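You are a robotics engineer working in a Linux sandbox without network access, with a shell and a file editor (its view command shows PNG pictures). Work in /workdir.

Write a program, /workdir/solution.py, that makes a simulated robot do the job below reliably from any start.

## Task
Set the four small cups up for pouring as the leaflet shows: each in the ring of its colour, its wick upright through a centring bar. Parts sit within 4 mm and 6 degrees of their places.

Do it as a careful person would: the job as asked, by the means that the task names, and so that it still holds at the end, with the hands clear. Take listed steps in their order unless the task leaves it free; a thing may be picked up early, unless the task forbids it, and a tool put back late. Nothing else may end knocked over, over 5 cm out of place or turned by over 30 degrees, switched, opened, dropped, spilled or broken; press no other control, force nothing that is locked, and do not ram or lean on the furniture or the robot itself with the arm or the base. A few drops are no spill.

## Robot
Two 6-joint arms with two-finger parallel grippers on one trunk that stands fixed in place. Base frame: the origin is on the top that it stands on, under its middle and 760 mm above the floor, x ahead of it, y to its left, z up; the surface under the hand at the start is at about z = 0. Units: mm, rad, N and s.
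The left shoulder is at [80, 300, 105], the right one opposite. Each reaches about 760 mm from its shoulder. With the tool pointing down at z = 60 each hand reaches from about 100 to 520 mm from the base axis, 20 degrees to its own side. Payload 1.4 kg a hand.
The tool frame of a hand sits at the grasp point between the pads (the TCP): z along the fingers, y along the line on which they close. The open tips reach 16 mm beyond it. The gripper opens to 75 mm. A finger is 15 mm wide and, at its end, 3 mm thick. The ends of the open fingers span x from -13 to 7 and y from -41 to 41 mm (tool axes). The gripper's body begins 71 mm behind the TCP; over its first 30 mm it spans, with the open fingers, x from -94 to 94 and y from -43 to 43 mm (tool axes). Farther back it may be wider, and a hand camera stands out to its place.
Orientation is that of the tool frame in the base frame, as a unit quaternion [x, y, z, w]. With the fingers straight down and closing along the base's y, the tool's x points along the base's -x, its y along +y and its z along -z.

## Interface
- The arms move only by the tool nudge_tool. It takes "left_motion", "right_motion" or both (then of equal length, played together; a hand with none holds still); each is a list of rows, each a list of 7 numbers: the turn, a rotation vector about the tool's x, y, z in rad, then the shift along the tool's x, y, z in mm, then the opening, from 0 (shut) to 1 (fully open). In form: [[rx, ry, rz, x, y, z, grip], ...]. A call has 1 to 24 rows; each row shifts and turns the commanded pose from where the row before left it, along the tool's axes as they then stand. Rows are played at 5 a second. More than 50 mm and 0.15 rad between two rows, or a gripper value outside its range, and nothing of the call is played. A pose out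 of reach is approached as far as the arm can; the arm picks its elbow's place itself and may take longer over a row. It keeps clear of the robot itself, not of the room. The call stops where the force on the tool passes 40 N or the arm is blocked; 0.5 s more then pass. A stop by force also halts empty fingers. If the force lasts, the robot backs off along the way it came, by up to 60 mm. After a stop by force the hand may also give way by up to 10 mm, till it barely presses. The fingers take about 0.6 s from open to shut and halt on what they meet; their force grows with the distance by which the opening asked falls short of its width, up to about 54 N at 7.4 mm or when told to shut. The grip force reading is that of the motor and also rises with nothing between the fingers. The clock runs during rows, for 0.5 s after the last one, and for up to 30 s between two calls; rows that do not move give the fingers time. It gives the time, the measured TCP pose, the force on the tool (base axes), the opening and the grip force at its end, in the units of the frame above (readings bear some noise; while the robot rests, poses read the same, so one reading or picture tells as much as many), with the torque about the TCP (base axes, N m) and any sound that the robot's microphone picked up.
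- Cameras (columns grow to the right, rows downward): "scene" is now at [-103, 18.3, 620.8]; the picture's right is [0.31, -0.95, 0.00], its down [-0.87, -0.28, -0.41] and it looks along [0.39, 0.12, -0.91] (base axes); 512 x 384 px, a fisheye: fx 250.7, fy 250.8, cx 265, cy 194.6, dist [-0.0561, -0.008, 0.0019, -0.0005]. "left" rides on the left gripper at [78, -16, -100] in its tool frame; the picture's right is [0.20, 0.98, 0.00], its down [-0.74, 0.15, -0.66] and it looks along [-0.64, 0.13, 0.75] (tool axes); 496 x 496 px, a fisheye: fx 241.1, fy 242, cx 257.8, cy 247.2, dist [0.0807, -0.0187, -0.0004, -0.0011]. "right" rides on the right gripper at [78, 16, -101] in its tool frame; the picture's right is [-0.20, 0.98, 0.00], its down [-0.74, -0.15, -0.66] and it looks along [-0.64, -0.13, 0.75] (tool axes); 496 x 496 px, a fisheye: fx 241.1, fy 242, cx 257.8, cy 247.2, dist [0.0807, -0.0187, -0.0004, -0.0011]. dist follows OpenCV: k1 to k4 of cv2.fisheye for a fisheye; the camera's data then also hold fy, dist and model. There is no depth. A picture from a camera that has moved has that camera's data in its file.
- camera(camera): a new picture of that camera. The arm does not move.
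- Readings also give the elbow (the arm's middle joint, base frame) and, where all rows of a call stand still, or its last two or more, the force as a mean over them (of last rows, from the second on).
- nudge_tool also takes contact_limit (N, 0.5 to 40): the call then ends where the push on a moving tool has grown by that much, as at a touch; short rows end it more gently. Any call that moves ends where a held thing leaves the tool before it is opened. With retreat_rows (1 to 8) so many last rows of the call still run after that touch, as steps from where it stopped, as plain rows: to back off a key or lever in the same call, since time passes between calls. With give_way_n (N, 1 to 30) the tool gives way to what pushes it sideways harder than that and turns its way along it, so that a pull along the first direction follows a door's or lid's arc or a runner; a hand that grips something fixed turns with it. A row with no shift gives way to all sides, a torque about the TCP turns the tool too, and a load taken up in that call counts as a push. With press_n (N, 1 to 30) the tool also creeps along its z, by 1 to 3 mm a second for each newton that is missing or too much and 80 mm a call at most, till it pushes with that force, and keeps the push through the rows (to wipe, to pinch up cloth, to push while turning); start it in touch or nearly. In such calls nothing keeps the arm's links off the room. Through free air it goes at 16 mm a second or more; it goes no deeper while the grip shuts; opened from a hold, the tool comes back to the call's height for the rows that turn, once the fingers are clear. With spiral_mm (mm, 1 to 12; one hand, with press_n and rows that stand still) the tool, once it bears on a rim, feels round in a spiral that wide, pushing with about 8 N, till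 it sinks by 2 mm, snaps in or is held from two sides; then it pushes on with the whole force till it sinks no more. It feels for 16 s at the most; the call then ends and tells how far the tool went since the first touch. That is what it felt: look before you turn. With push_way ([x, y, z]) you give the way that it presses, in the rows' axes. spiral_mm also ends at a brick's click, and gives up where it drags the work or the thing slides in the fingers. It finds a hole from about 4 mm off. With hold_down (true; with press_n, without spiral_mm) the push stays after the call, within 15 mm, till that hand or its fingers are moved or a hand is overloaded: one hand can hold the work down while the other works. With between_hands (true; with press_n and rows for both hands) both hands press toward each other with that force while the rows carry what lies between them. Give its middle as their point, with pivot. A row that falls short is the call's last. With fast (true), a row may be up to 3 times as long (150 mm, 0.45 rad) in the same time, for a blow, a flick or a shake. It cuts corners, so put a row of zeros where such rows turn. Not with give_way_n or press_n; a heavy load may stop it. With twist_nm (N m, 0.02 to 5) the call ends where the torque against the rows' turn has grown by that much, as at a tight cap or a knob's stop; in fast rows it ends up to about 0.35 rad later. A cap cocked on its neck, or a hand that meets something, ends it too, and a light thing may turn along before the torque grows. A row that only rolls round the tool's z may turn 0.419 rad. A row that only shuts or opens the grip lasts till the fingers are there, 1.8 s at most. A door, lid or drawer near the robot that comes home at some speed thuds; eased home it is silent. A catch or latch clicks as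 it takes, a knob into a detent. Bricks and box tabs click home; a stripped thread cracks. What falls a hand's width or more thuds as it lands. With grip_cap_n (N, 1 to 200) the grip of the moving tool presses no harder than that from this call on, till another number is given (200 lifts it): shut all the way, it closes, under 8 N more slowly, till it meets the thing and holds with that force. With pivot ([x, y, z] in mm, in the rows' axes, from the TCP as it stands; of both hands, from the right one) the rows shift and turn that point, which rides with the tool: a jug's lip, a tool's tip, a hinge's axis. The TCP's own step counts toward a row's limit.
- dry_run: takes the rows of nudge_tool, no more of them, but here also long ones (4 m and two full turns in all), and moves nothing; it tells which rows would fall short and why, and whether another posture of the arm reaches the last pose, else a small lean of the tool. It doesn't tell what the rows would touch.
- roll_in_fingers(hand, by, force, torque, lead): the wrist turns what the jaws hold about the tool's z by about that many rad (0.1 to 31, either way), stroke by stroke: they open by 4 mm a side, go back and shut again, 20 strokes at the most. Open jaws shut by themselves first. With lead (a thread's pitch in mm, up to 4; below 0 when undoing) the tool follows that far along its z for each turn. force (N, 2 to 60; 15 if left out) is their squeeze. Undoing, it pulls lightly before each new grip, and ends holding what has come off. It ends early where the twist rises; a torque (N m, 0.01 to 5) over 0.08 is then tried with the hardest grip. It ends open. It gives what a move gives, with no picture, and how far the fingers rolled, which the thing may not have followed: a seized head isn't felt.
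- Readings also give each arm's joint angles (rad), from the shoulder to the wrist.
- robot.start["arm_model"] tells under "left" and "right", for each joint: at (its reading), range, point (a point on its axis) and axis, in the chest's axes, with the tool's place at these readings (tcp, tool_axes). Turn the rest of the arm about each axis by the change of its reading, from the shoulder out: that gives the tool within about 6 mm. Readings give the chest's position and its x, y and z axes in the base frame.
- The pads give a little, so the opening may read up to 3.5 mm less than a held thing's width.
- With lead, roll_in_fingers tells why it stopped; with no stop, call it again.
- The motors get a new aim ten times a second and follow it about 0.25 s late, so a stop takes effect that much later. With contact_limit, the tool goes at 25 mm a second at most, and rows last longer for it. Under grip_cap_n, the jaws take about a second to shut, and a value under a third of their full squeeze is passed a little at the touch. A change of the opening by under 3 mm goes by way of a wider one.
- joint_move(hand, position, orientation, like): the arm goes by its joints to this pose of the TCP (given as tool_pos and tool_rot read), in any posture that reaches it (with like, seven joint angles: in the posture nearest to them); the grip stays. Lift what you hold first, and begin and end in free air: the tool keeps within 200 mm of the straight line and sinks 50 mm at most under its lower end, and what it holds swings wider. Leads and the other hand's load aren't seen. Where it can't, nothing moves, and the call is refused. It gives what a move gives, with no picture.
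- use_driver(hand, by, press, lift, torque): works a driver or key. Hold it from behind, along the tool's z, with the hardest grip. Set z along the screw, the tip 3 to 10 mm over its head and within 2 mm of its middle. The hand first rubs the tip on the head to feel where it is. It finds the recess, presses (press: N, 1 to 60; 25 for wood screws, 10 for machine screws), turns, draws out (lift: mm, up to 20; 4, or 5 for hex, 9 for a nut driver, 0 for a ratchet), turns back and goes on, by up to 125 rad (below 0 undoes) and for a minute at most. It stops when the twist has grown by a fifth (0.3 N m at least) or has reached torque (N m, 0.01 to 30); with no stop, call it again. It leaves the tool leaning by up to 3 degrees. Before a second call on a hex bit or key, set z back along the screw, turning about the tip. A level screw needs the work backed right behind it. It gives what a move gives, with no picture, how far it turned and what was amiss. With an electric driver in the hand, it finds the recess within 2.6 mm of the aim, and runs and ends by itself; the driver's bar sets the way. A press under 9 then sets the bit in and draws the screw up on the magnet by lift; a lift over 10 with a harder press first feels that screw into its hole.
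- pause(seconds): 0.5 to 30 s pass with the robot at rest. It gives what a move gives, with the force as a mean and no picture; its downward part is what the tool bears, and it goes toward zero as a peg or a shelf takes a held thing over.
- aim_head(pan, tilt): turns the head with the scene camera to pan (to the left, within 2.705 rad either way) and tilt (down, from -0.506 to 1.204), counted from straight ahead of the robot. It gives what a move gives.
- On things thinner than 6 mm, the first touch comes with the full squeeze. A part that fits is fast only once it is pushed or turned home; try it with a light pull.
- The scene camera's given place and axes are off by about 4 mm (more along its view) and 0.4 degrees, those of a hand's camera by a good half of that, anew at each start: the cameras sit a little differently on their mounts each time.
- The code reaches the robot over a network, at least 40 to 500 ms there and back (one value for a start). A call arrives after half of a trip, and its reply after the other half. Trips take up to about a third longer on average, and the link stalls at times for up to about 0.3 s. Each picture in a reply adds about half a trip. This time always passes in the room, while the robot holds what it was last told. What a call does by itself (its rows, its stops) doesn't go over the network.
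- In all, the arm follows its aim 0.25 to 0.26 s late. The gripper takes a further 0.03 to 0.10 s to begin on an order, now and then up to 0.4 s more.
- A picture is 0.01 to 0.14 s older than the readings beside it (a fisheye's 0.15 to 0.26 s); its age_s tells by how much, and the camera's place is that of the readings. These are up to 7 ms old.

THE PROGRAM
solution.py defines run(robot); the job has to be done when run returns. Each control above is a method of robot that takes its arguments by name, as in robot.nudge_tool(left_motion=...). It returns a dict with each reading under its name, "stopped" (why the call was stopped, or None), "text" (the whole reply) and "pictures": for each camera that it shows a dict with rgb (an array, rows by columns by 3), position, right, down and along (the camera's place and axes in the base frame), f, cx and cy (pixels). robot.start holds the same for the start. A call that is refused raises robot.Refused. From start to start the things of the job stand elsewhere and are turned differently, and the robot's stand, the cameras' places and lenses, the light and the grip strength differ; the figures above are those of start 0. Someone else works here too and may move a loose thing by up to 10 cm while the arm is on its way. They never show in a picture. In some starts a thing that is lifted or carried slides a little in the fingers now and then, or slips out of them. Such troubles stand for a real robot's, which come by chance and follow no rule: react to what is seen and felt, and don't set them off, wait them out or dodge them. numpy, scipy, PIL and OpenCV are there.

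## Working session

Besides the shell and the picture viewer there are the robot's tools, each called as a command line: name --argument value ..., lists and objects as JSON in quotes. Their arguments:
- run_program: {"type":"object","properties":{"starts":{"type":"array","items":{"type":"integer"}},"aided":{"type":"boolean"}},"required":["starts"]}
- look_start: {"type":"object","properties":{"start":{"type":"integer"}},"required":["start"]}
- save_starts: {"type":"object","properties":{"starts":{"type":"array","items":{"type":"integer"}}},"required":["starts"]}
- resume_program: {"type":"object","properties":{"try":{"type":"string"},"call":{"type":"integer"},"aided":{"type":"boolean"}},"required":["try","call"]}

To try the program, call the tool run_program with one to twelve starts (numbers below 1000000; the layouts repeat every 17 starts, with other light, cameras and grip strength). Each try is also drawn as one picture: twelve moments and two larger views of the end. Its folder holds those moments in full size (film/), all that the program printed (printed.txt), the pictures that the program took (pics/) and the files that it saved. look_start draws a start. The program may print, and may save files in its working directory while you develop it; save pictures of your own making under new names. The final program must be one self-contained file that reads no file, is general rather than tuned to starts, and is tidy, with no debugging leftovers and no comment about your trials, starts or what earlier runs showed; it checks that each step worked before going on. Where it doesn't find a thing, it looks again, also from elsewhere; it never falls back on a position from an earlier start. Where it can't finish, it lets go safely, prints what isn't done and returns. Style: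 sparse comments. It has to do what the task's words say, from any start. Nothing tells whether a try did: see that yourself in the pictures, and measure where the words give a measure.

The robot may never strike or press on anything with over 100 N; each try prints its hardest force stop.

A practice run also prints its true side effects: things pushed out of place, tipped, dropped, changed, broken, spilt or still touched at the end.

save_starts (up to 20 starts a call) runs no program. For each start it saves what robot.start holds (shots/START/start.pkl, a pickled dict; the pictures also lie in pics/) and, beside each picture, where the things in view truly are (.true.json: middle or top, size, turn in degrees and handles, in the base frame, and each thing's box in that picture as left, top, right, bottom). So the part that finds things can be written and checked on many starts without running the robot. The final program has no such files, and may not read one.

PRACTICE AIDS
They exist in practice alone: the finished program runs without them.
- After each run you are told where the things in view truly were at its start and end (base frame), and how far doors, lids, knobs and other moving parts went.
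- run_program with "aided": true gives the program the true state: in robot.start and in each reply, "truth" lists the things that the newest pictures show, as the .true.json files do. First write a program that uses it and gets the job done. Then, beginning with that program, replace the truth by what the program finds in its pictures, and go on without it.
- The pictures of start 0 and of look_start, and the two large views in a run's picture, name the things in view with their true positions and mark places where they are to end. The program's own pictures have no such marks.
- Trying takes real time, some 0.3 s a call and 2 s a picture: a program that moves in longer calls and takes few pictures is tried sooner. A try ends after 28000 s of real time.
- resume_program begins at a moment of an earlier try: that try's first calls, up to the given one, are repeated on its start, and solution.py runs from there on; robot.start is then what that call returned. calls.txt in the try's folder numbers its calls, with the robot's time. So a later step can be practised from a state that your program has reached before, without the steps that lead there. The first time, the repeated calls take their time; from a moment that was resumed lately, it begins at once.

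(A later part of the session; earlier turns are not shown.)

```bash
cd /workdir && cat build.sh && ls -la . src dev && cat src/a_geom.py
```

```text
#!/bin/bash
# ./build.sh [final]  -> solution.py ; always refreshes dev/lib.py
cd /workdir
python - "$1" <<'P'
import glob,sys
s="\n\n\n".join(open(f).read().strip("\n") for f in sorted(glob.glob("src/?_*.py")))+"\n"
open("dev/lib.py","w").write(s)
if sys.argv[1]=="final": open("solution.py","w").write(s)
elif sys.argv[1]=="dev": open("solution.py","w").write(s+"\n\n"+open("dev/wrap.py").read())
P
.:
total 52
drwxr-xr-x  9 agent agent 4096 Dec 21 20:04 .
drwxr-xr-x 22 root  root  4096 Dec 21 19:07 ..
drwx------  3 agent agent 4096 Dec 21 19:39 .config
-rwxr-xr-x  1 agent agent  401 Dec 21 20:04 build.sh
drwxr-xr-x  2 agent agent 4096 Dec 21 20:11 dev
drwxr-xr-x  2 agent agent 4096 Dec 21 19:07 pics
drwxr-xr-x 20 agent agent 4096 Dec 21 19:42 runs
drwxr-xr-x 19 agent agent 4096 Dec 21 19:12 shots
-rw-r--r--  1 agent agent 6226 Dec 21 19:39 solution.py
drwxr-xr-x  2 agent agent 4096 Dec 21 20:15 src
drwxr-xr-x  3 agent agent 4096 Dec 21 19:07 start0

dev:
total 78564
drwxr-xr-x 2 agent agent     4096 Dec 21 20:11 .
drwxr-xr-x 9 agent agent     4096 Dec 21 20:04 ..
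-rw-r--r-- 1 agent agent     3012 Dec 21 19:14 base.py
-rw-r--r-- 1 agent agent 32698510 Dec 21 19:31 cal_006_start1.pkl
-rw-r--r-- 1 agent agent 32699235 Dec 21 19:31 cal_006_start16.pkl
-rw-r--r-- 1 agent agent     1098 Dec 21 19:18 ex1.py
-rw-r--r-- 1 agent agent      814 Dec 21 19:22 ex2.py
-rw-r--r-- 1 agent agent     1416 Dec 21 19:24 ex3.py
-rw-r--r-- 1 agent agent     3214 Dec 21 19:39 ex4.py
-rw-r--r-- 1 agent agent     1343 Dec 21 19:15 ex_common.py
-rw-r--r-- 1 agent agent    23377 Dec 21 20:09 fit_006_start1.pkl
-rw-r--r-- 1 agent agent    23377 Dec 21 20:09 fit_006_start16.pkl
-rw-r--r-- 1 agent agent      896 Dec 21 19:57 hist.py
-rw-r--r-- 1 agent agent      373 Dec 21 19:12 lay.py
-rw-r--r-- 1 agent agent    35341 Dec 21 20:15 lib.py
-rw-r--r-- 1 agent agent   316455 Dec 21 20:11 m.png
-rw-r--r-- 1 agent agent  4201248 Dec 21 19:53 m2.png
-rw-r--r-- 1 agent agent      853 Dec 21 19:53 m7.py
-rw-r--r-- 1 agent agent   700860 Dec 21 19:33 m_1.png
-rw-r--r-- 1 agent agent   683601 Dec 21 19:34 m_6.png
-rw-r--r-- 1 agent agent      695 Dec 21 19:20 mont.py
-rw-r--r-- 1 agent agent  2971113 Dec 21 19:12 ov0.png
-rw-r--r-- 1 agent agent  2880517 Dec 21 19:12 ov1.png
-rw-r--r-- 1 agent agent  2494126 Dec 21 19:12 ov2.png
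-rw-r--r-- 1 agent agent     2891 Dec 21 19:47 sw_007_start0.pkl
-rw-r--r-- 1 agent agent    41206 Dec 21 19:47 sw_007_start0.png
-rw-r--r-- 1 agent agent     2891 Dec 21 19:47 sw_007_start10.pkl
-rw-r--r-- 1 agent agent    36987 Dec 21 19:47 sw_007_start10.png
-rw-r--r-- 1 agent agent     2891 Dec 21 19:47 sw_007_start11.pkl
-rw-r--r-- 1 agent agent    43902 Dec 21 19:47 sw_007_start11.png
-rw-r--r-- 1 agent agent     2891 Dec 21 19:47 sw_007_start13.pkl
-rw-r--r-- 1 agent agent    39723 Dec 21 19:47 sw_007_start13.png
-rw-r--r-- 1 agent agent     2891 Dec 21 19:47 sw_007_start14.pkl
-rw-r--r-- 1 agent agent    39972 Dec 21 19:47 sw_007_start14.png
-rw-r--r-- 1 agent agent     2891 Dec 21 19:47 sw_007_start15.pkl
-rw-r--r-- 1 agent agent    39526 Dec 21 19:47 sw_007_start15.png
-rw-r--r-- 1 agent agent     2891 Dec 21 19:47 sw_007_start16.pkl
-rw-r--r-- 1 agent agent    46441 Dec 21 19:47 sw_007_start16.png
-rw-r--r-- 1 agent agent     2891 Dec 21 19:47 sw_007_start3.pkl
-rw-r--r-- 1 agent agent    38444 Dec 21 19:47 sw_007_start3.png
-rw-r--r-- 1 agent agent     2891 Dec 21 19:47 sw_007_start4.pkl
-rw-r--r-- 1 agent agent    40317 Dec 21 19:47 sw_007_start4.png
-rw-r--r-- 1 agent agent     2891 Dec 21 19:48 sw_007_start6.pkl
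-rw-r--r-- 1 agent agent    42969 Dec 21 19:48 sw_007_start6.png
-rw-r--r-- 1 agent agent     2891 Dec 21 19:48 sw_007_start7.pkl
-rw-r--r-- 1 agent agent    43621 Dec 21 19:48 sw_007_start7.png
-rw-r--r-- 1 agent agent     2891 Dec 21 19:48 sw_007_start9.pkl
-rw-r--r-- 1 agent agent    39949 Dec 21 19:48 sw_007_start9.png
-rw-r--r-- 1 agent agent      888 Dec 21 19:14 t1.py
-rw-r--r-- 1 agent agent      602 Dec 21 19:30 t2.py
-rw-r--r-- 1 agent agent     4082 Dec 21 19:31 t3.py
-rw-r--r-- 1 agent agent     2422 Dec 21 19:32 t4.py
-rw-r--r-- 1 agent agent     2348 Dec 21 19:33 t5.py
-rw-r--r-- 1 agent agent     1375 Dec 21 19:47 t6.py
-rw-r--r-- 1 agent agent     1209 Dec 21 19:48 t7.py
-rw-r--r-- 1 agent agent     1825 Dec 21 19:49 t8.py
-rw-r--r-- 1 agent agent      772 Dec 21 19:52 t9.py
-rw-r--r-- 1 agent agent      671 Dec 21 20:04 u1.py
-rw-r--r-- 1 agent agent     1107 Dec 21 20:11 u10.py
-rw-r--r-- 1 agent agent     1632 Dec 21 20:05 u2.py
-rw-r--r-- 1 agent agent     1134 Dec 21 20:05 u3.py
-rw-r--r-- 1 agent agent     1781 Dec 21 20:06 u4.py
-rw-r--r-- 1 agent agent     1608 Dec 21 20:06 u5.py
-rw-r--r-- 1 agent agent     2038 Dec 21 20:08 u6.py
-rw-r--r-- 1 agent agent     1362 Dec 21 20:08 u7.py
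-rw-r--r-- 1 agent agent     1874 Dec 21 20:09 u8.py
-rw-r--r-- 1 agent agent     1421 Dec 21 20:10 u9.py
-rw-r--r-- 1 agent agent     2196 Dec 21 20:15 util.py

src:
total 48
drwxr-xr-x 2 agent agent  4096 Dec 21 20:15 .
drwxr-xr-x 9 agent agent  4096 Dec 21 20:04 ..
-rw-r--r-- 1 agent agent  6245 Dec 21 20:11 a_geom.py
-rw-r--r-- 1 agent agent 10552 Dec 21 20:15 b_view.py
-rw-r--r-- 1 agent agent 10399 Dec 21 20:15 c_things.py
-rw-r--r-- 1 agent agent  8139 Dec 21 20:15 d_arm.py
"""Sets four casting cups up for pouring: cups into their rings, then wicks, then centring bars."""
from collections import namedtuple
from copy import copy

import cv2
import numpy as np
from scipy.ndimage import gaussian_filter1d
from scipy.optimize import least_squares
from scipy.spatial.transform import Rotation

HANDS = ("left", "right")
SIDE = {"left": 1, "right": -1}
JOINTS = [0, 1, 3, 4, 5, 6]
X, Y, Z = np.eye(3)

# Sizes in mm. The jig's frame lies on its top, with x from the orange ring to the blue one.
RINGS = {"orange": (-1, 1), "blue": (1, 1), "green": (-1, -1), "pink": (1, -1)}
RING_STEP, RING_R, JIG_HALF, JIG_TOP, POCKET = 47.0, 35.8, 95.0, 28.0, 21.0
BOARD_HALF, BOARD_TOP = np.array([100.0, 130.0]), 9.0
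CUP_H, CUP_FOOT, CUP_MOUTH, CUP_BEAD, CUP_FLOOR = 62.3, 21.6, 29.2, 1.7, 2.0
WICK_H, WICK_R, TAB_R = 86.0, 1.4, 10.0
BAR_L, BAR_W, BAR_H, BOSS_L, BOSS_H, HOLE_R, FUNNEL_R = 38.0, 8.0, 11.0, 24.0, 3.0, 2.5, 5.5


# ---------------------------------------------------------------- geometry

def unit(v):
    v = np.asarray(v, float)
    return v / (np.linalg.norm(v, axis=-1, keepdims=True) + 1e-12)


def dot(a, b):
    return (a * b).sum(-1)


def pose(rot=(0, 0, 0), pos=(0, 0, 0)):
    """Transforms from rotation vectors and positions; both broadcast."""
    rot, pos = np.broadcast_arrays(np.asarray(rot, float), np.asarray(pos, float))
    T = np.zeros(rot.shape[:-1] + (4, 4))
    T[..., :3, :3] = Rotation.from_rotvec(rot.reshape(-1, 3).copy()).as_matrix().reshape(rot.shape + (3,))
    T[..., :3, 3] = pos
    T[..., 3, 3] = 1
    return T


def shift(pos):
    T = np.zeros(np.shape(pos)[:-1] + (4, 4)) + np.eye(4)
    T[..., :3, 3] = pos
    return T


def turn(axis, degrees):
    return pose(np.radians(degrees)[..., None] * np.asarray(axis, float))


def about(point, T):
    return shift(point) @ T @ shift(-np.asarray(point))


def from_axes(axes, pos):
    u, _, v = np.linalg.svd(np.array(axes, float).T)
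    T = shift(pos)
    T[:3, :3] = u @ v
    return T


def inv(T):
    return np.linalg.inv(T)


def rotvec(T):
    return Rotation.from_matrix(T[..., :3, :3]).as_rotvec()


def spin(T, v):
    return np.asarray(v, float) @ np.swapaxes(T[..., :3, :3], -1, -2)


def apply(T, P):
    P = np.asarray(P, float)
    return spin(T, P) + (T[..., :3, 3] if P.ndim == 1 else T[..., None, :3, 3])


def angle(a, b):
    return np.degrees(np.arccos(np.clip(dot(unit(a), unit(b)), -1, 1)))


def heading(v):
    return np.degrees(np.arctan2(v[..., 1], v[..., 0]))


def align(a, b):
    """The least rotation that takes direction a to direction b."""
    return turn(unit(np.cross(a, b) + 1e-9 * X), angle(a, b))


def circle(n):
    a = (np.arange(n) + 0.5) * 2 * np.pi / n
    return np.c_[np.cos(a), np.sin(a), np.zeros(n)]


def grid(*axes):
    return np.stack(np.meshgrid(*axes, indexing="ij"), -1).reshape(-1, len(axes)).astype(float)


def ramp(v, low, high):
    return np.clip((v - low) / (high - low), 0, 1)


def tool_pose(pos, yaw, pitch, roll=0.0):
    """Fingers down, then leaning forward by pitch with the camera behind them."""
    return shift(pos) @ turn(Z, yaw) @ turn(Y, 180 - np.asarray(pitch, float)) @ turn(Z, roll)


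class Chain:
    """One arm's kinematics: a vertical joint, three level ones, then the wrist's yaw and roll."""

    def __init__(self, start, hand):
        model = start["arm_model"][hand]
        chest = from_axes(start["chest axes"], start["chest position"])
        self.limits = np.array(model["range"])[JOINTS]
        self.zero = np.array(model["at"])[JOINTS]
        self.point = apply(chest, np.array(model["point"])[JOINTS])
        self.axis = unit(spin(chest, np.array(model["axis"])[JOINTS]))
        self.tool = chest @ from_axes(model["tool_axes"], model["tcp"])
        level = np.array([0, 0, np.pi / 2, 0, np.pi / 2, 0])
        self.tool, self.point, self.axis = self.links(level)
        self.zero = level
        self.base = self.point[0] * [1, 1, 0]
        self.wrist = np.array([self.point[4, 0], self.point[4, 1], self.point[5, 2]])

    def links(self, q):
        """The tool's pose, and a point and the axis of each joint."""
        steps = pose((np.asarray(q) - self.zero)[..., None] * self.axis)
        steps[..., :3, 3] = self.point - (steps[..., :3, :3] @ self.point[..., None])[..., 0]
        T = np.broadcast_to(np.eye(4), steps.shape[:-3] + (4, 4))
        points, axes = [], []
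        for j in range(6):
            points.append(apply(T, self.point[j]))
            axes.append(spin(T, self.axis[j]))
            T = T @ steps[..., j, :, :]
        return T @ self.tool, np.stack(points, -2), np.stack(axes, -2)

    def forward(self, q):
        return self.links(q)[0]

    def inverse(self, T):
        """Joint angles for tool poses, elbow up; NaN where a pose is out of reach."""
        T = T @ inv(self.tool)
        wrist = apply(T, self.wrist) - self.base
        yaw = np.arctan2(wrist[..., 1], wrist[..., 0])
        local = pose(-yaw[..., None] * Z) @ T
        ahead = local[..., :3, 0]
        pitch = np.arctan2(-ahead[..., 2], ahead[..., 0])
        pitch = np.where(pitch < -np.pi / 2, pitch + 2 * np.pi, pitch)
        swing = np.arcsin(np.clip(ahead[..., 1], -1, 1))
        rest = pose(-swing[..., None] * Z) @ pose(-pitch[..., None] * Y) @ local
        roll = np.arctan2(rest[..., 2, 1], rest[..., 1, 1])
        flat = [complex(p[0] - self.base[0], p[2]) for p in (*self.point[1:4], self.wrist)]
        upper, fore, hand = np.diff(flat)
        goal = np.hypot(wrist[..., 0], wrist[..., 1]) + 1j * wrist[..., 2] - flat[0] - hand * np.exp(-1j * pitch)
        cos = (abs(goal) ** 2 + abs(upper) ** 2 - abs(fore) ** 2) / (2 * abs(goal) * abs(upper))
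        lift = np.angle(goal) + np.arccos(np.where(abs(cos) < 0.9999, cos, np.nan))
        lean = np.angle(upper) - lift
        bend = np.angle(fore) - np.angle(goal - abs(upper) * np.exp(1j * lift))
        sense = np.sign(self.axis[range(6), [2, 1, 1, 1, 2, 0]])
        q = np.stack([yaw, lean, bend - lean, pitch - bend, swing, roll], -1)
        return self.zero + sense * ((q + np.pi) % (2 * np.pi) - np.pi)

    def margin(self, q):
        return np.nan_to_num(np.minimum(q - self.limits[:, 0], self.limits[:, 1] - q).min(-1), nan=-1.0)
```

```bash
cd /workdir && cat src/b_view.py
```

```text
# The hand cameras' mounts; by joint, the command's lead over friction each way and the share that the drive gives.
MOUNTS = {"left": pose([-0.5991, -0.4881, 1.3039], [78.2, -16.2, -100.3]),
          "right": pose([-0.5147, -0.6330, 1.6901], [78.2, 16.2, -100.3])}
LEAD = np.array([[-12, -30, -24, -30, -19, -21], [12, 21, 20, 26, 19, 21]]) / 1000
GIVE = np.array([-0.33, -0.04, -0.02, -0.05, -0.16, -0.1])
FULL = 75.0


def box(low, high, step):
    """Points on the faces of a box."""
    P = grid(*[np.linspace(a, b, int(np.ceil((b - a) / step)) + 1) for a, b in zip(low, high)])
    return P[((P == low) | (P == high)).any(1)]


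def hand_parts(hand, width):
    """Convex parts of a hand in its tool frame: two fingers, body, wrist and camera."""
    levels = np.array([16, 11, 6, 0, -7, -14, -22, -30, -38, -46, -54, -62.0])
    backs = np.interp(-levels, [-16, -6, 36, 62], [-3, -13, -47, -92])
    thick = np.interp(-levels, [-16, 14, 55], [3, 7, 24])
    finger = np.vstack([box((b, width / 2, z), (7, width / 2 + t, z), 9) for z, b, t in zip(levels, backs, thick)])
    wrist = np.vstack([circle(16) * 36 + [-44, 0, z] for z in range(-110, -230, -16)])
    camera = box((64, -31, -128), (96, -1, -94), 11) * [1, SIDE[hand], 1]
    return [finger, finger * [1, -1, 1], box((-94, -45, -101), (10, 45, -68), 14), wrist, camera]


# ---------------------------------------------------------------- pictures

class View:
    """A fisheye picture, its camera's pose, its colour maps and the pixels that nothing known hides."""

    def __init__(self, picture, T):
        self.T = T
        self.focal = np.array([picture["f"], picture["fy"]])
        self.middle = np.array([picture["cx"], picture["cy"]])
        self.lens = np.r_[picture["dist"][::-1], 1]
        self.rgb = cv2.GaussianBlur(picture["rgb"].astype(np.float32), (0, 0), 0.5)
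        light = self.rgb.mean(-1)
        self.open = cv2.erode(np.float32(cv2.blur(light, (9, 9)) > 6), np.ones((15, 15)))
        red, green, blue = cv2.split(self.rgb / (3 * light[..., None] + 30))
        a, b = red - green, green - blue
        around = cv2.medianBlur(np.uint8(light), 9).astype(np.float32)
        self.maps = {
            "green": ramp(b - a, 0.12, 0.22) * ramp(-a, 0, 0.04) * ramp(a + b, 0, 0.04),
            "orange": ramp(b, 0.125, 0.19) * ramp(a, -0.02, 0.02),
            "pink": ramp(a - b, 0.035, 0.08) * ramp(-b, -0.01, 0.015) * ramp(a, 0, 0.03) * ramp(-a, -0.26, -0.21),
            "blue": ramp(-a, 0.075, 0.13) * ramp(-b, 0, 0.03) * ramp(b - a, 0.01, 0.04),
            "pale": ramp(-np.hypot(a, b), -0.07, -0.035),
            "slate": ramp(-a - b, -0.04, 0.03),
            "wood": 16 * b,
            "wood spots": 16 * (b - cv2.blur(b, (25, 25))) * (a > 0) * (b > 0.06),
            "thin": 6 * np.abs(light - around) / (around + 20),
            "shade": -2 * np.log(light + 15),
        }

    @property
    def eye(self):
        return self.T[:3, 3]

    def project(self, P):
        c = (P - self.eye) @ self.T[:3, :3]
        r = np.hypot(c[..., 0], c[..., 1]) + 1e-9
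        t = np.arctan2(r, c[..., 2])
        t *= np.polyval(self.lens, np.minimum(t * t, 2))
        return self.middle + self.focal * c[..., :2] * (t / r)[..., None]

    def rays(self, uv):
        d = (uv - self.middle) / self.focal
        r = t = np.linalg.norm(d, axis=-1, keepdims=True) + 1e-9
        for _ in range(8):
            t = r / np.polyval(self.lens, t * t)
        return spin(self.T, np.concatenate([d * np.sin(t) / r, np.cos(t)], -1))

    def on_level(self, uv, z):
        rays = self.rays(uv)
        return self.eye + rays * ((z - self.eye[2]) / np.minimum(rays[..., 2], -0.02))[..., None]

    def sample(self, image, uv):
        image = self.maps[image] if isinstance(image, str) else image
        n = uv.size // 2
        table = np.resize(np.float32(uv), (n // 1024 + 1, 1024, 2))
        values = cv2.remap(image, table, None, cv2.INTER_LINEAR)
        return values.reshape((-1,) + image.shape[2:])[:n].reshape(uv.shape[:-1] + image.shape[2:])

    def probe(self, image, P):
        """An image's values at points in the room, and whether the points are in sight."""
        uv = self.project(P)
        return self.sample(image, uv), self.sample(self.open, uv)

    def without(self, parts, margin=2):
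        """This view with the outlines of convex parts blanked."""
        view = copy(self)
        view.open = self.open.copy()
        for P in parts:
            P = P[(P - self.eye) @ self.T[:3, 2] > 5]
            if len(P) > 2:
                outline = cv2.convexHull(np.int32(np.round(self.project(P))))
                cv2.fillConvexPoly(view.open, outline, 0)
                cv2.polylines(view.open, [outline], True, 0, 2 * margin)
        return view


def ridge(middle, left, right):
    """How far a colour stands out from both of its neighbours, as a share of their brightness."""
    return np.sqrt(np.maximum(dot(middle - left, middle - right), 0)) / ((left + right).mean(-1) / 2 + 25)


def find_edges(view, P, along, out, cue, reach):
    """For points on a model's edges: the picture's matching edge point, the normal and a weight."""
    uv = view.project(P)
    tangent = unit(view.project(P + 0.1 * along) - uv)
    normal = tangent[:, ::-1] * [1, -1]
    normal *= np.where(dot(view.project(P + 0.1 * out) - uv, normal) < 0, -1, 1)[:, None]
    steps = np.arange(-reach - 5, reach + 5.1, 0.5)
    line = uv[:, None] + steps[:, None] * normal[:, None]
    rgb = sum(view.sample(view.rgb, line + k * tangent[:, None]) for k in (-1, 0, 1)) / 3
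    if cue == "ridge":
        half = np.clip(WICK_R * view.focal[0] / np.linalg.norm(P - view.eye, axis=1).mean(), 0.5, 3)
        rgb = gaussian_filter1d(rgb, half, axis=1)
        gap = int(2 * half + 3.5)
        response = strength = ridge(rgb, np.roll(rgb, gap, 1), np.roll(rgb, -gap, 1))
    else:
        response = np.linalg.norm(gaussian_filter1d(rgb, 1.3, axis=1, order=1), axis=-1)
        strength = 5 * response / (rgb.mean((1, 2))[:, None] + 25)
    strength = strength / (strength + 0.08)
    if cue in view.maps:
        value = view.sample(cue, line)
        strength = strength * ramp(np.roll(value, 4, 1) - np.roll(value, -4, 1), 0.03, 0.35)
    before, after = np.roll(response, 1, 1), np.roll(response, -1, 1)
    clear = view.sample(view.open, line) > 0.9
    strength = strength * (response >= before) * (response > after) * (np.abs(steps) <= reach) * clear
    pick = np.arange(len(P)), np.argmax(strength * np.exp(-(steps / reach) ** 2), 1)
    fine = 0.25 * (before - after)[pick] / np.minimum((before + after - 2 * response)[pick], -1e-6)
    seen = clear[:, len(steps) // 2]
    return uv + normal * (steps[pick[1]] + np.clip(fine, -0.3, 0.3))[:, None], normal, strength[pick] * seen, seen


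Fit = namedtuple("Fit", "T support seen information")


def fit_edges(sights, T, slack, frame=np.eye(4), reaches=(6, 4, 3, 2, 2)):
    """Fits a pose to edges in pictures.

    sights lists (thing, its pose in the fitted frame, view); slack is T's spread in mm and degrees along frame's axes.
    """
    pivot = shift(apply(T, sights[0][0].middle)) @ pose(rotvec(frame))
    scale = np.r_[slack[:3], np.radians(slack[3:])]

    def moved(x):
        return pivot @ pose((x * scale)[..., 3:], (x * scale)[..., :3]) @ inv(pivot) @ T

    x = np.zeros(6)
    for reach in reaches:
        matches = []
        for thing, seat, view in sights:
            now = moved(x) @ seat
            for P, along, out, cue, weight in thing.edges(apply(inv(now), view.eye)):
                bare = P[:, 2] >= thing.sunk
                if bare.any():
                    along, out = (spin(now, np.broadcast_to(v, P.shape)[bare]) for v in (along, out))
                    uv, normal, *rates = find_edges(view, apply(now, P[bare]), along, out, cue, reach)
                    matches.append((view, apply(seat, P[bare]), uv, normal, weight * np.array([*rates, bare[bare]])))
        strength, seen, weights = np.hstack([match[-1] for match in matches])
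        for _ in range(3):
            tries = moved(x + np.vstack([np.zeros(6), 1e-3 * np.eye(6)]))
            errors = np.hstack([dot(view.project(apply(tries, P)) - uv, normal) for view, P, uv, normal, _ in matches])
            J = (errors[1:] - errors[0]) / 1e-3
            trust = strength / (1 + (errors[0] / (0.5 * reach)) ** 2) ** 2 / (0.35 * reach) ** 2
            information = (J * trust) @ J.T + np.eye(6)
            x = x - np.linalg.solve(information, (J * trust) @ errors[0] + x)
    support = (strength * np.exp(-errors[0] ** 2)).sum() / (seen.sum() + 1e-6)
    return Fit(moved(x), support, seen.sum() / weights.sum(), information / np.outer(scale, scale))


def fit_one(thing, views, T, slack, **options):
    return fit_edges([(thing, np.eye(4), view) for view in views], T, slack, **options)


def climb(thing, views, T, spread, rng, settle=lambda T: T, keep=120, rounds=9):
    """Improves the most promising of many poses by random steps; returns them best first, with scores."""
    def rate(T):
        return sum(thing.score(view, T) for view in views) / len(views) + thing.likelihood(T)

    T = T[np.argsort(-rate(T))[:keep]]
    for k in range(rounds):
        x = rng.normal(size=(len(T), 24, 6)) * (rng.random((len(T), 24, 6)) < 0.6) * spread * 0.78 ** k
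        x[:, 0] = 0
        tries = settle(about(apply(T, thing.middle)[:, None], pose(np.radians(x[..., 3:]), x[..., :3])) @ T[:, None])
        scores = rate(tries.reshape(-1, 4, 4)).reshape(len(T), -1)
        T, scores = tries[np.arange(len(T)), scores.argmax(1)], scores.max(1)
    order = np.argsort(-scores)
    return T[order], scores[order]


def propose(thing, view, near, radius, rng, settle, count):
    """Resting poses that put some point of a thing on pixels that look like it."""
    weight = np.clip(view.maps[thing.seed] - 0.25, 0, 0.5) * view.open
    uv = np.argwhere(weight > 0)[:, ::-1]
    close = np.linalg.norm(view.on_level(uv, thing.middle[2])[:, :2] - near[:2], axis=1) < radius + 60
    if not close.any():
        return np.zeros((0, 4, 4))
    chance = np.float64(weight[weight > 0][close])
    uv = rng.choice(uv[close], count, p=chance / chance.sum())
    T = turn(Z, rng.uniform(0, 360, count)) @ rng.choice(thing.rests, count)
    spots = rng.choice(thing.spots, count)[:, None]
    for _ in range(3):
        P = apply(T, spots)[:, 0]
        T[:, :3, 3] += view.on_level(uv, P[:, 2]) - P
        T = settle(T)
    return T[np.linalg.norm(apply(T, thing.middle)[:, :2] - near[:2], axis=1) < radius]
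```

```bash
cd /workdir && cat src/c_things.py
```

```text
# ---------------------------------------------------------------- things

class Thing:
    """A model: middle, hull, resting poses, a coarse score in a picture and edges for a fine fit."""
    rests = np.eye(4)[None]
    T = None
    sunk = -np.inf

    @property
    def centre(self):
        return apply(self.T, self.middle)

    @property
    def outline(self):
        return apply(self.T, self.hull)

    def likelihood(self, T):
        up = T[..., 2, None, :3]
        return -0.06 * ramp(angle(up, self.rests[:, 2, :3]).min(-1), 0, 10)


def facing(T, view):
    """Round things turned about their own z so that x points toward the camera, and the camera in that frame."""
    eye = ((view.eye - T[:, :3, 3])[:, None] @ T[:, :3, :3])[:, 0]
    return T @ turn(Z, heading(eye)), np.c_[np.hypot(eye[:, 0], eye[:, 1]), np.zeros(len(eye)), eye[:, 2]]


class Jig(Thing):
    name, seed, middle = "jig", "green", np.zeros(3)
    half, top = np.array([JIG_HALF, JIG_HALF]), JIG_TOP
    rings = {colour: RING_STEP * np.array([*corner, 0]) for colour, corner in RINGS.items()}
    hull = box((-JIG_HALF, -JIG_HALF, -JIG_TOP), (JIG_HALF, JIG_HALF, 0), 32)
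    spots = rings["green"] + circle(24) * (RING_R - 4)

    def score(self, view, T):
        found = [view.probe(colour, apply(T, at + circle(12) * (RING_R - 4))) for colour, at in self.rings.items()]
        return np.mean([(value * seen).mean(-1) for value, seen in found], 0)

    def edges(self, eye):
        out = circle(56)
        return [(at + out * RING_R, np.cross(Z, out), out, colour, 1.0) for colour, at in self.rings.items()]


class Board(Thing):
    name, seed, middle = "board", "slate", np.zeros(3)
    half, top = BOARD_HALF, BOARD_TOP
    hull = box((*-half, -top), (*half, 0), 32)
    spots = grid(np.linspace(-0.8, 0.8, 5), np.linspace(-0.8, 0.8, 5), [0]) * [*half, 0]
    out = np.repeat([X, -X, Y, -Y], 14, 0)
    border = (out + np.cross(Z, out) * np.tile(np.linspace(-0.92, 0.92, 14), 4)[:, None]) * [*half, 0]

    def score(self, view, T):
        inner, seen = view.probe("slate", apply(T, np.vstack([self.border[::2] - 7 * self.out[::2], self.spots])))
        outer, also = view.probe("slate", apply(T, self.border[::2] + 9 * self.out[::2]))
        return ((1.5 * inner - 0.5) * seen).mean(-1) - 0.7 * (outer * also).mean(-1)

    def edges(self, eye):
        return [(self.border, np.cross(Z, self.out), self.out, "slate", 1.0)]


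class Cup(Thing):
    middle = CUP_H / 2 * Z
    taper = (CUP_MOUTH - CUP_FOOT) / CUP_H
    rests = turn(Y, [0, 0, 83, 83, 83, 180, 17, 57])
    hull = np.vstack([circle(20) * r + h * Z for r, h in
                      np.linspace((CUP_FOOT + 0.4, 0), (CUP_MOUTH + 0.4, CUP_H), 4)])
    spots = hull[20:60]

    def __init__(self, colour):
        self.colour = self.seed = colour
        self.name = colour + " cup"

    def wall(self, degrees, height):
        out = spin(turn(Z, degrees), X)
        return out * (CUP_FOOT + self.taper * height)[..., None] + height[..., None] * Z, unit(out - self.taper * Z)

    def score(self, view, T):
        T, eye = facing(T, view)
        P, normal = self.wall(*grid([-70, -42, -14, 14, 42, 70], [5, 21, 38, 54]).T)
        tint, seen = view.probe(self.colour, apply(T, P))
        wall = np.maximum(dot(unit(eye[:, None] - P), normal), 0) * (tint - 0.45) * seen
        above = eye[:, 2, None, None] > CUP_H / 2
        P = np.vstack([circle(8), circle(3) * 0.4]) * np.where(above, CUP_MOUTH - 4, CUP_FOOT - 4) + above * CUP_H * Z
        pale, seen = view.probe("pale", apply(T, P))
        end = np.abs(unit(eye[:, None] - P)[..., 2]) * (pale - 0.6) * seen
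        return 2.5 * wall.mean(-1) + end.mean(-1) * np.where(above[:, 0, 0], 0.9, 0.5)

    def edges(self, eye):
        out = circle(44)
        along = np.cross(Z, out)
        limit = (CUP_FOOT + self.taper * eye[2]) / (np.hypot(*eye[:2]) + 1e-6)
        front = out @ unit(eye * [1, 1, 0]) > limit + 0.08
        back = out @ unit(eye * [1, 1, 0]) < limit - 0.08
        bead = out * CUP_MOUTH + (CUP_H - CUP_BEAD) * Z
        side = unit(np.cross(eye - bead, along))
        side *= np.sign(dot(side, out * np.sign(eye[2] - CUP_H) - front[:, None] * Z))[:, None]
        rim, foot = bead + CUP_BEAD * side, out * CUP_FOOT
        groups = [(rim[front], along[front], -side[front], self.colour, 1.0),
                  (foot[front], along[front], -Z, self.colour, 0.7)]
        if eye[2] > CUP_H:
            groups.append((rim[~front], along[~front], side[~front], None, 1.0))
        if eye[2] < 0:
            groups.append((foot[back], along[back], out[back], None, 0.7))
        if abs(limit) < 0.8:
            P, normal = self.wall(*grid(heading(eye) + np.degrees(np.arccos(limit)) * np.array([-1, 1]),
                                        np.linspace(4, 50, 9)).T)
            groups.append((P, unit(Z + self.taper * normal), normal, self.colour, 1.0))
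        return groups


class Wick(Thing):
    name, seed, middle = "wick", "thin", WICK_H / 2 * Z
    rests = turn(Y, [0, 0, 0, 95.7])
    spots = np.linspace(10, WICK_H, 20)[:, None] * Z
    hull = np.vstack([circle(12) * TAB_R, *[circle(3) * WICK_R + P for P in spots[::-2]]])

    def score(self, view, T):
        T, eye = facing(T, view)
        stem = np.r_[np.linspace(12, WICK_H - 2, 12), WICK_H + 5, WICK_H + 9][:, None] * Z
        gap = (WICK_R + 2.2 * np.linalg.norm(eye, axis=1) / view.focal[0])[:, None, None] * Y
        middle, seen = view.probe(view.rgb, apply(T, stem))
        sides = [view.probe(view.rgb, apply(T, stem + k * gap))[0] for k in (-1, 1)]
        line = (np.tanh(ridge(middle, *sides) / 0.16) - 0.15) * seen
        inner, seen = view.probe(view.rgb, apply(T, circle(8) * (TAB_R - 3)))
        outer = view.probe(view.rgb, apply(T, circle(8) * (TAB_R + 3)))[0]
        tab = np.tanh(np.linalg.norm(inner - outer, axis=-1) / (outer.mean(-1) + 25) / 0.2) * seen
        return 0.8 * line[:, :12].mean(-1) - 0.15 * line[:, 12:].mean(-1) + 0.35 * np.sort(tab)[:, :6].mean(-1)

    def edges(self, eye):
        across, out = unit(np.cross(eye, Z)), circle(24)
        return [(np.linspace(14, WICK_H - 3, 24)[:, None] * Z, Z, across, "ridge", 1.0),
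                (WICK_H * Z[None] - unit(eye * [1, 1, 0]) * WICK_R / 2, across, Z, None, 3.0),
                (out * TAB_R + 0.3 * Z, np.cross(Z, out), out, None, 0.6)]


class Bar(Thing):
    name, seed, middle = "bar", "wood spots", np.array([0, 0, 6.0])
    rests = turn(X, [0, 0, 0, 0, 90, 180])
    spots = grid(np.linspace(-34, 34, 18), [-3, 3], [7])
    profile = np.array([[-BAR_L, 0, BAR_H], [BAR_L, 0, BAR_H], [BAR_L, 0, BOSS_H], [BOSS_L, 0, BOSS_H],
                        [BOSS_L, 0, 0], [-BOSS_L, 0, 0], [-BOSS_L, 0, BOSS_H], [-BAR_L, 0, BOSS_H]])
    hull = np.vstack([grid(np.linspace(-BAR_L, BAR_L, 9), [-BAR_W, BAR_W], [BOSS_H, BAR_H]),
                      grid(np.linspace(-BOSS_L, BOSS_L, 7), [-BAR_W, BAR_W], [0])])

    def score(self, view, T):
        eye = unit(((view.eye - apply(T, self.middle))[:, None] @ T[:, :3, :3]))
        across = unit(np.cross(eye, X))
        blur = 1.6 * np.linalg.norm(view.eye - T[:, :3, 3], axis=1)[:, None, None] / view.focal[0] + 0.5
        half = (np.abs(across) @ [0, BAR_W, 4.8])[..., None]
        axis = np.linspace(-32, 32, 8)[:, None] * X + 6.3 * Z
        ends = np.array([[-1], [1]]) * X
        stretch = blur / np.maximum(np.linalg.norm(eye[..., 1:], axis=-1, keepdims=True), 0.3) + 3 * np.abs(eye[..., :1])
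        steps = []
        for P, out, gap in ((axis + across * half, across, blur), (axis - across * half, -across, blur),
                            (ends * BAR_L + 7 * Z, ends, stretch)):
            inner, seen = view.probe("wood", apply(T, P - gap * out))
            outer, also = view.probe("wood", apply(T, P + gap * out))
            steps.append((np.tanh(2 * (inner - outer)) * seen * also).mean(-1))
        face = np.where(eye[..., 2:] > 0, BAR_H, 0) * Z
        shade, seen = view.probe("shade", apply(T, face + np.array([0, -10, 10])[:, None] * X))
        hole = np.tanh(shade[:, 0] - shade[:, 1:].max(-1)) * seen.min(-1) * ramp(np.abs(eye[:, 0, 2]), 0.1, 0.4)
        return 0.2 * (steps[0] + steps[1]) + 0.2 * np.minimum(steps[0], steps[1]) + 0.25 * steps[2] + 0.3 * hole

    def edges(self, eye):
        corners = self.profile
        runs = np.roll(corners, -1, 0) - corners
        normals = unit(np.cross(runs, Y))
        lines = [(corner + k * BAR_W * Y, run, normal, k * Y)
                 for corner, run, normal in zip(corners, runs, normals) for k in (-1, 1)]
        lines += [(corners[i] - BAR_W * Y, 2 * BAR_W * Y, normals[i], normals[i - 1]) for i in (0, 1, 2, 4, 5, 7)]
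        rows = []
        for start, run, first, second in lines:
            count = int(np.ceil(np.linalg.norm(run) / 3.5))
            rows += [(start + run * (i + 0.5) / count, unit(run), first, second) for i in range(count)]
        P, along, first, second = np.swapaxes(rows, 0, 1)
        sight = unit(eye - P)
        way = np.abs(P + np.arange(2, 20, 2)[:, None, None] * sight - BAR_H * Z)
        sunk = (P + np.arange(2, 20, 2)[:, None, None] * sight)[..., 2] < BAR_H
        hidden = (sunk & (way[..., 1] < BAR_W) & (way[..., 0] < BAR_L)
                  & (way[..., 2] < np.where(way[..., 0] < BOSS_L, BAR_H, BAR_H - BOSS_H))).any(0)
        one, two = dot(sight, first), dot(sight, second)
        outline = (one * two < 0) & ~hidden
        crease = (np.minimum(one, two) > 0.2) & ~hidden
        out = circle(14)
        groups = [(P[outline], along[outline], (first + second)[outline], "wood", 1.0),
                  (P[crease], along[crease], first[crease], None, 0.3)]
        if abs(unit(eye - self.middle)[2]) > 0.25:
            hole = out * HOLE_R + BAR_H * Z if eye[2] > 0 else out * FUNNEL_R
            groups.append((hole, np.cross(Z, out), out, "shade", 0.8))
        return groups


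class Fingers(Thing):
    """The outer edges and ends of the open fingers, by which a camera's place on its hand is found."""
    middle = np.zeros(3)
    edge = np.linspace([8.4, 38.6, 13], [8.4, 43.2, -12], 12)
    end = np.array([[5.6, 39.0, 16]])

    def edges(self, eye):
        along = unit(self.edge[-1] - self.edge[0])
        return [group for k in (1, -1) for group in (
            (self.edge * [1, k, 1], along * [1, k, 1], k * Y, "shade", 1.0),
            (self.end * [1, k, 1], Y, Z, "shade", 4.0))]
```

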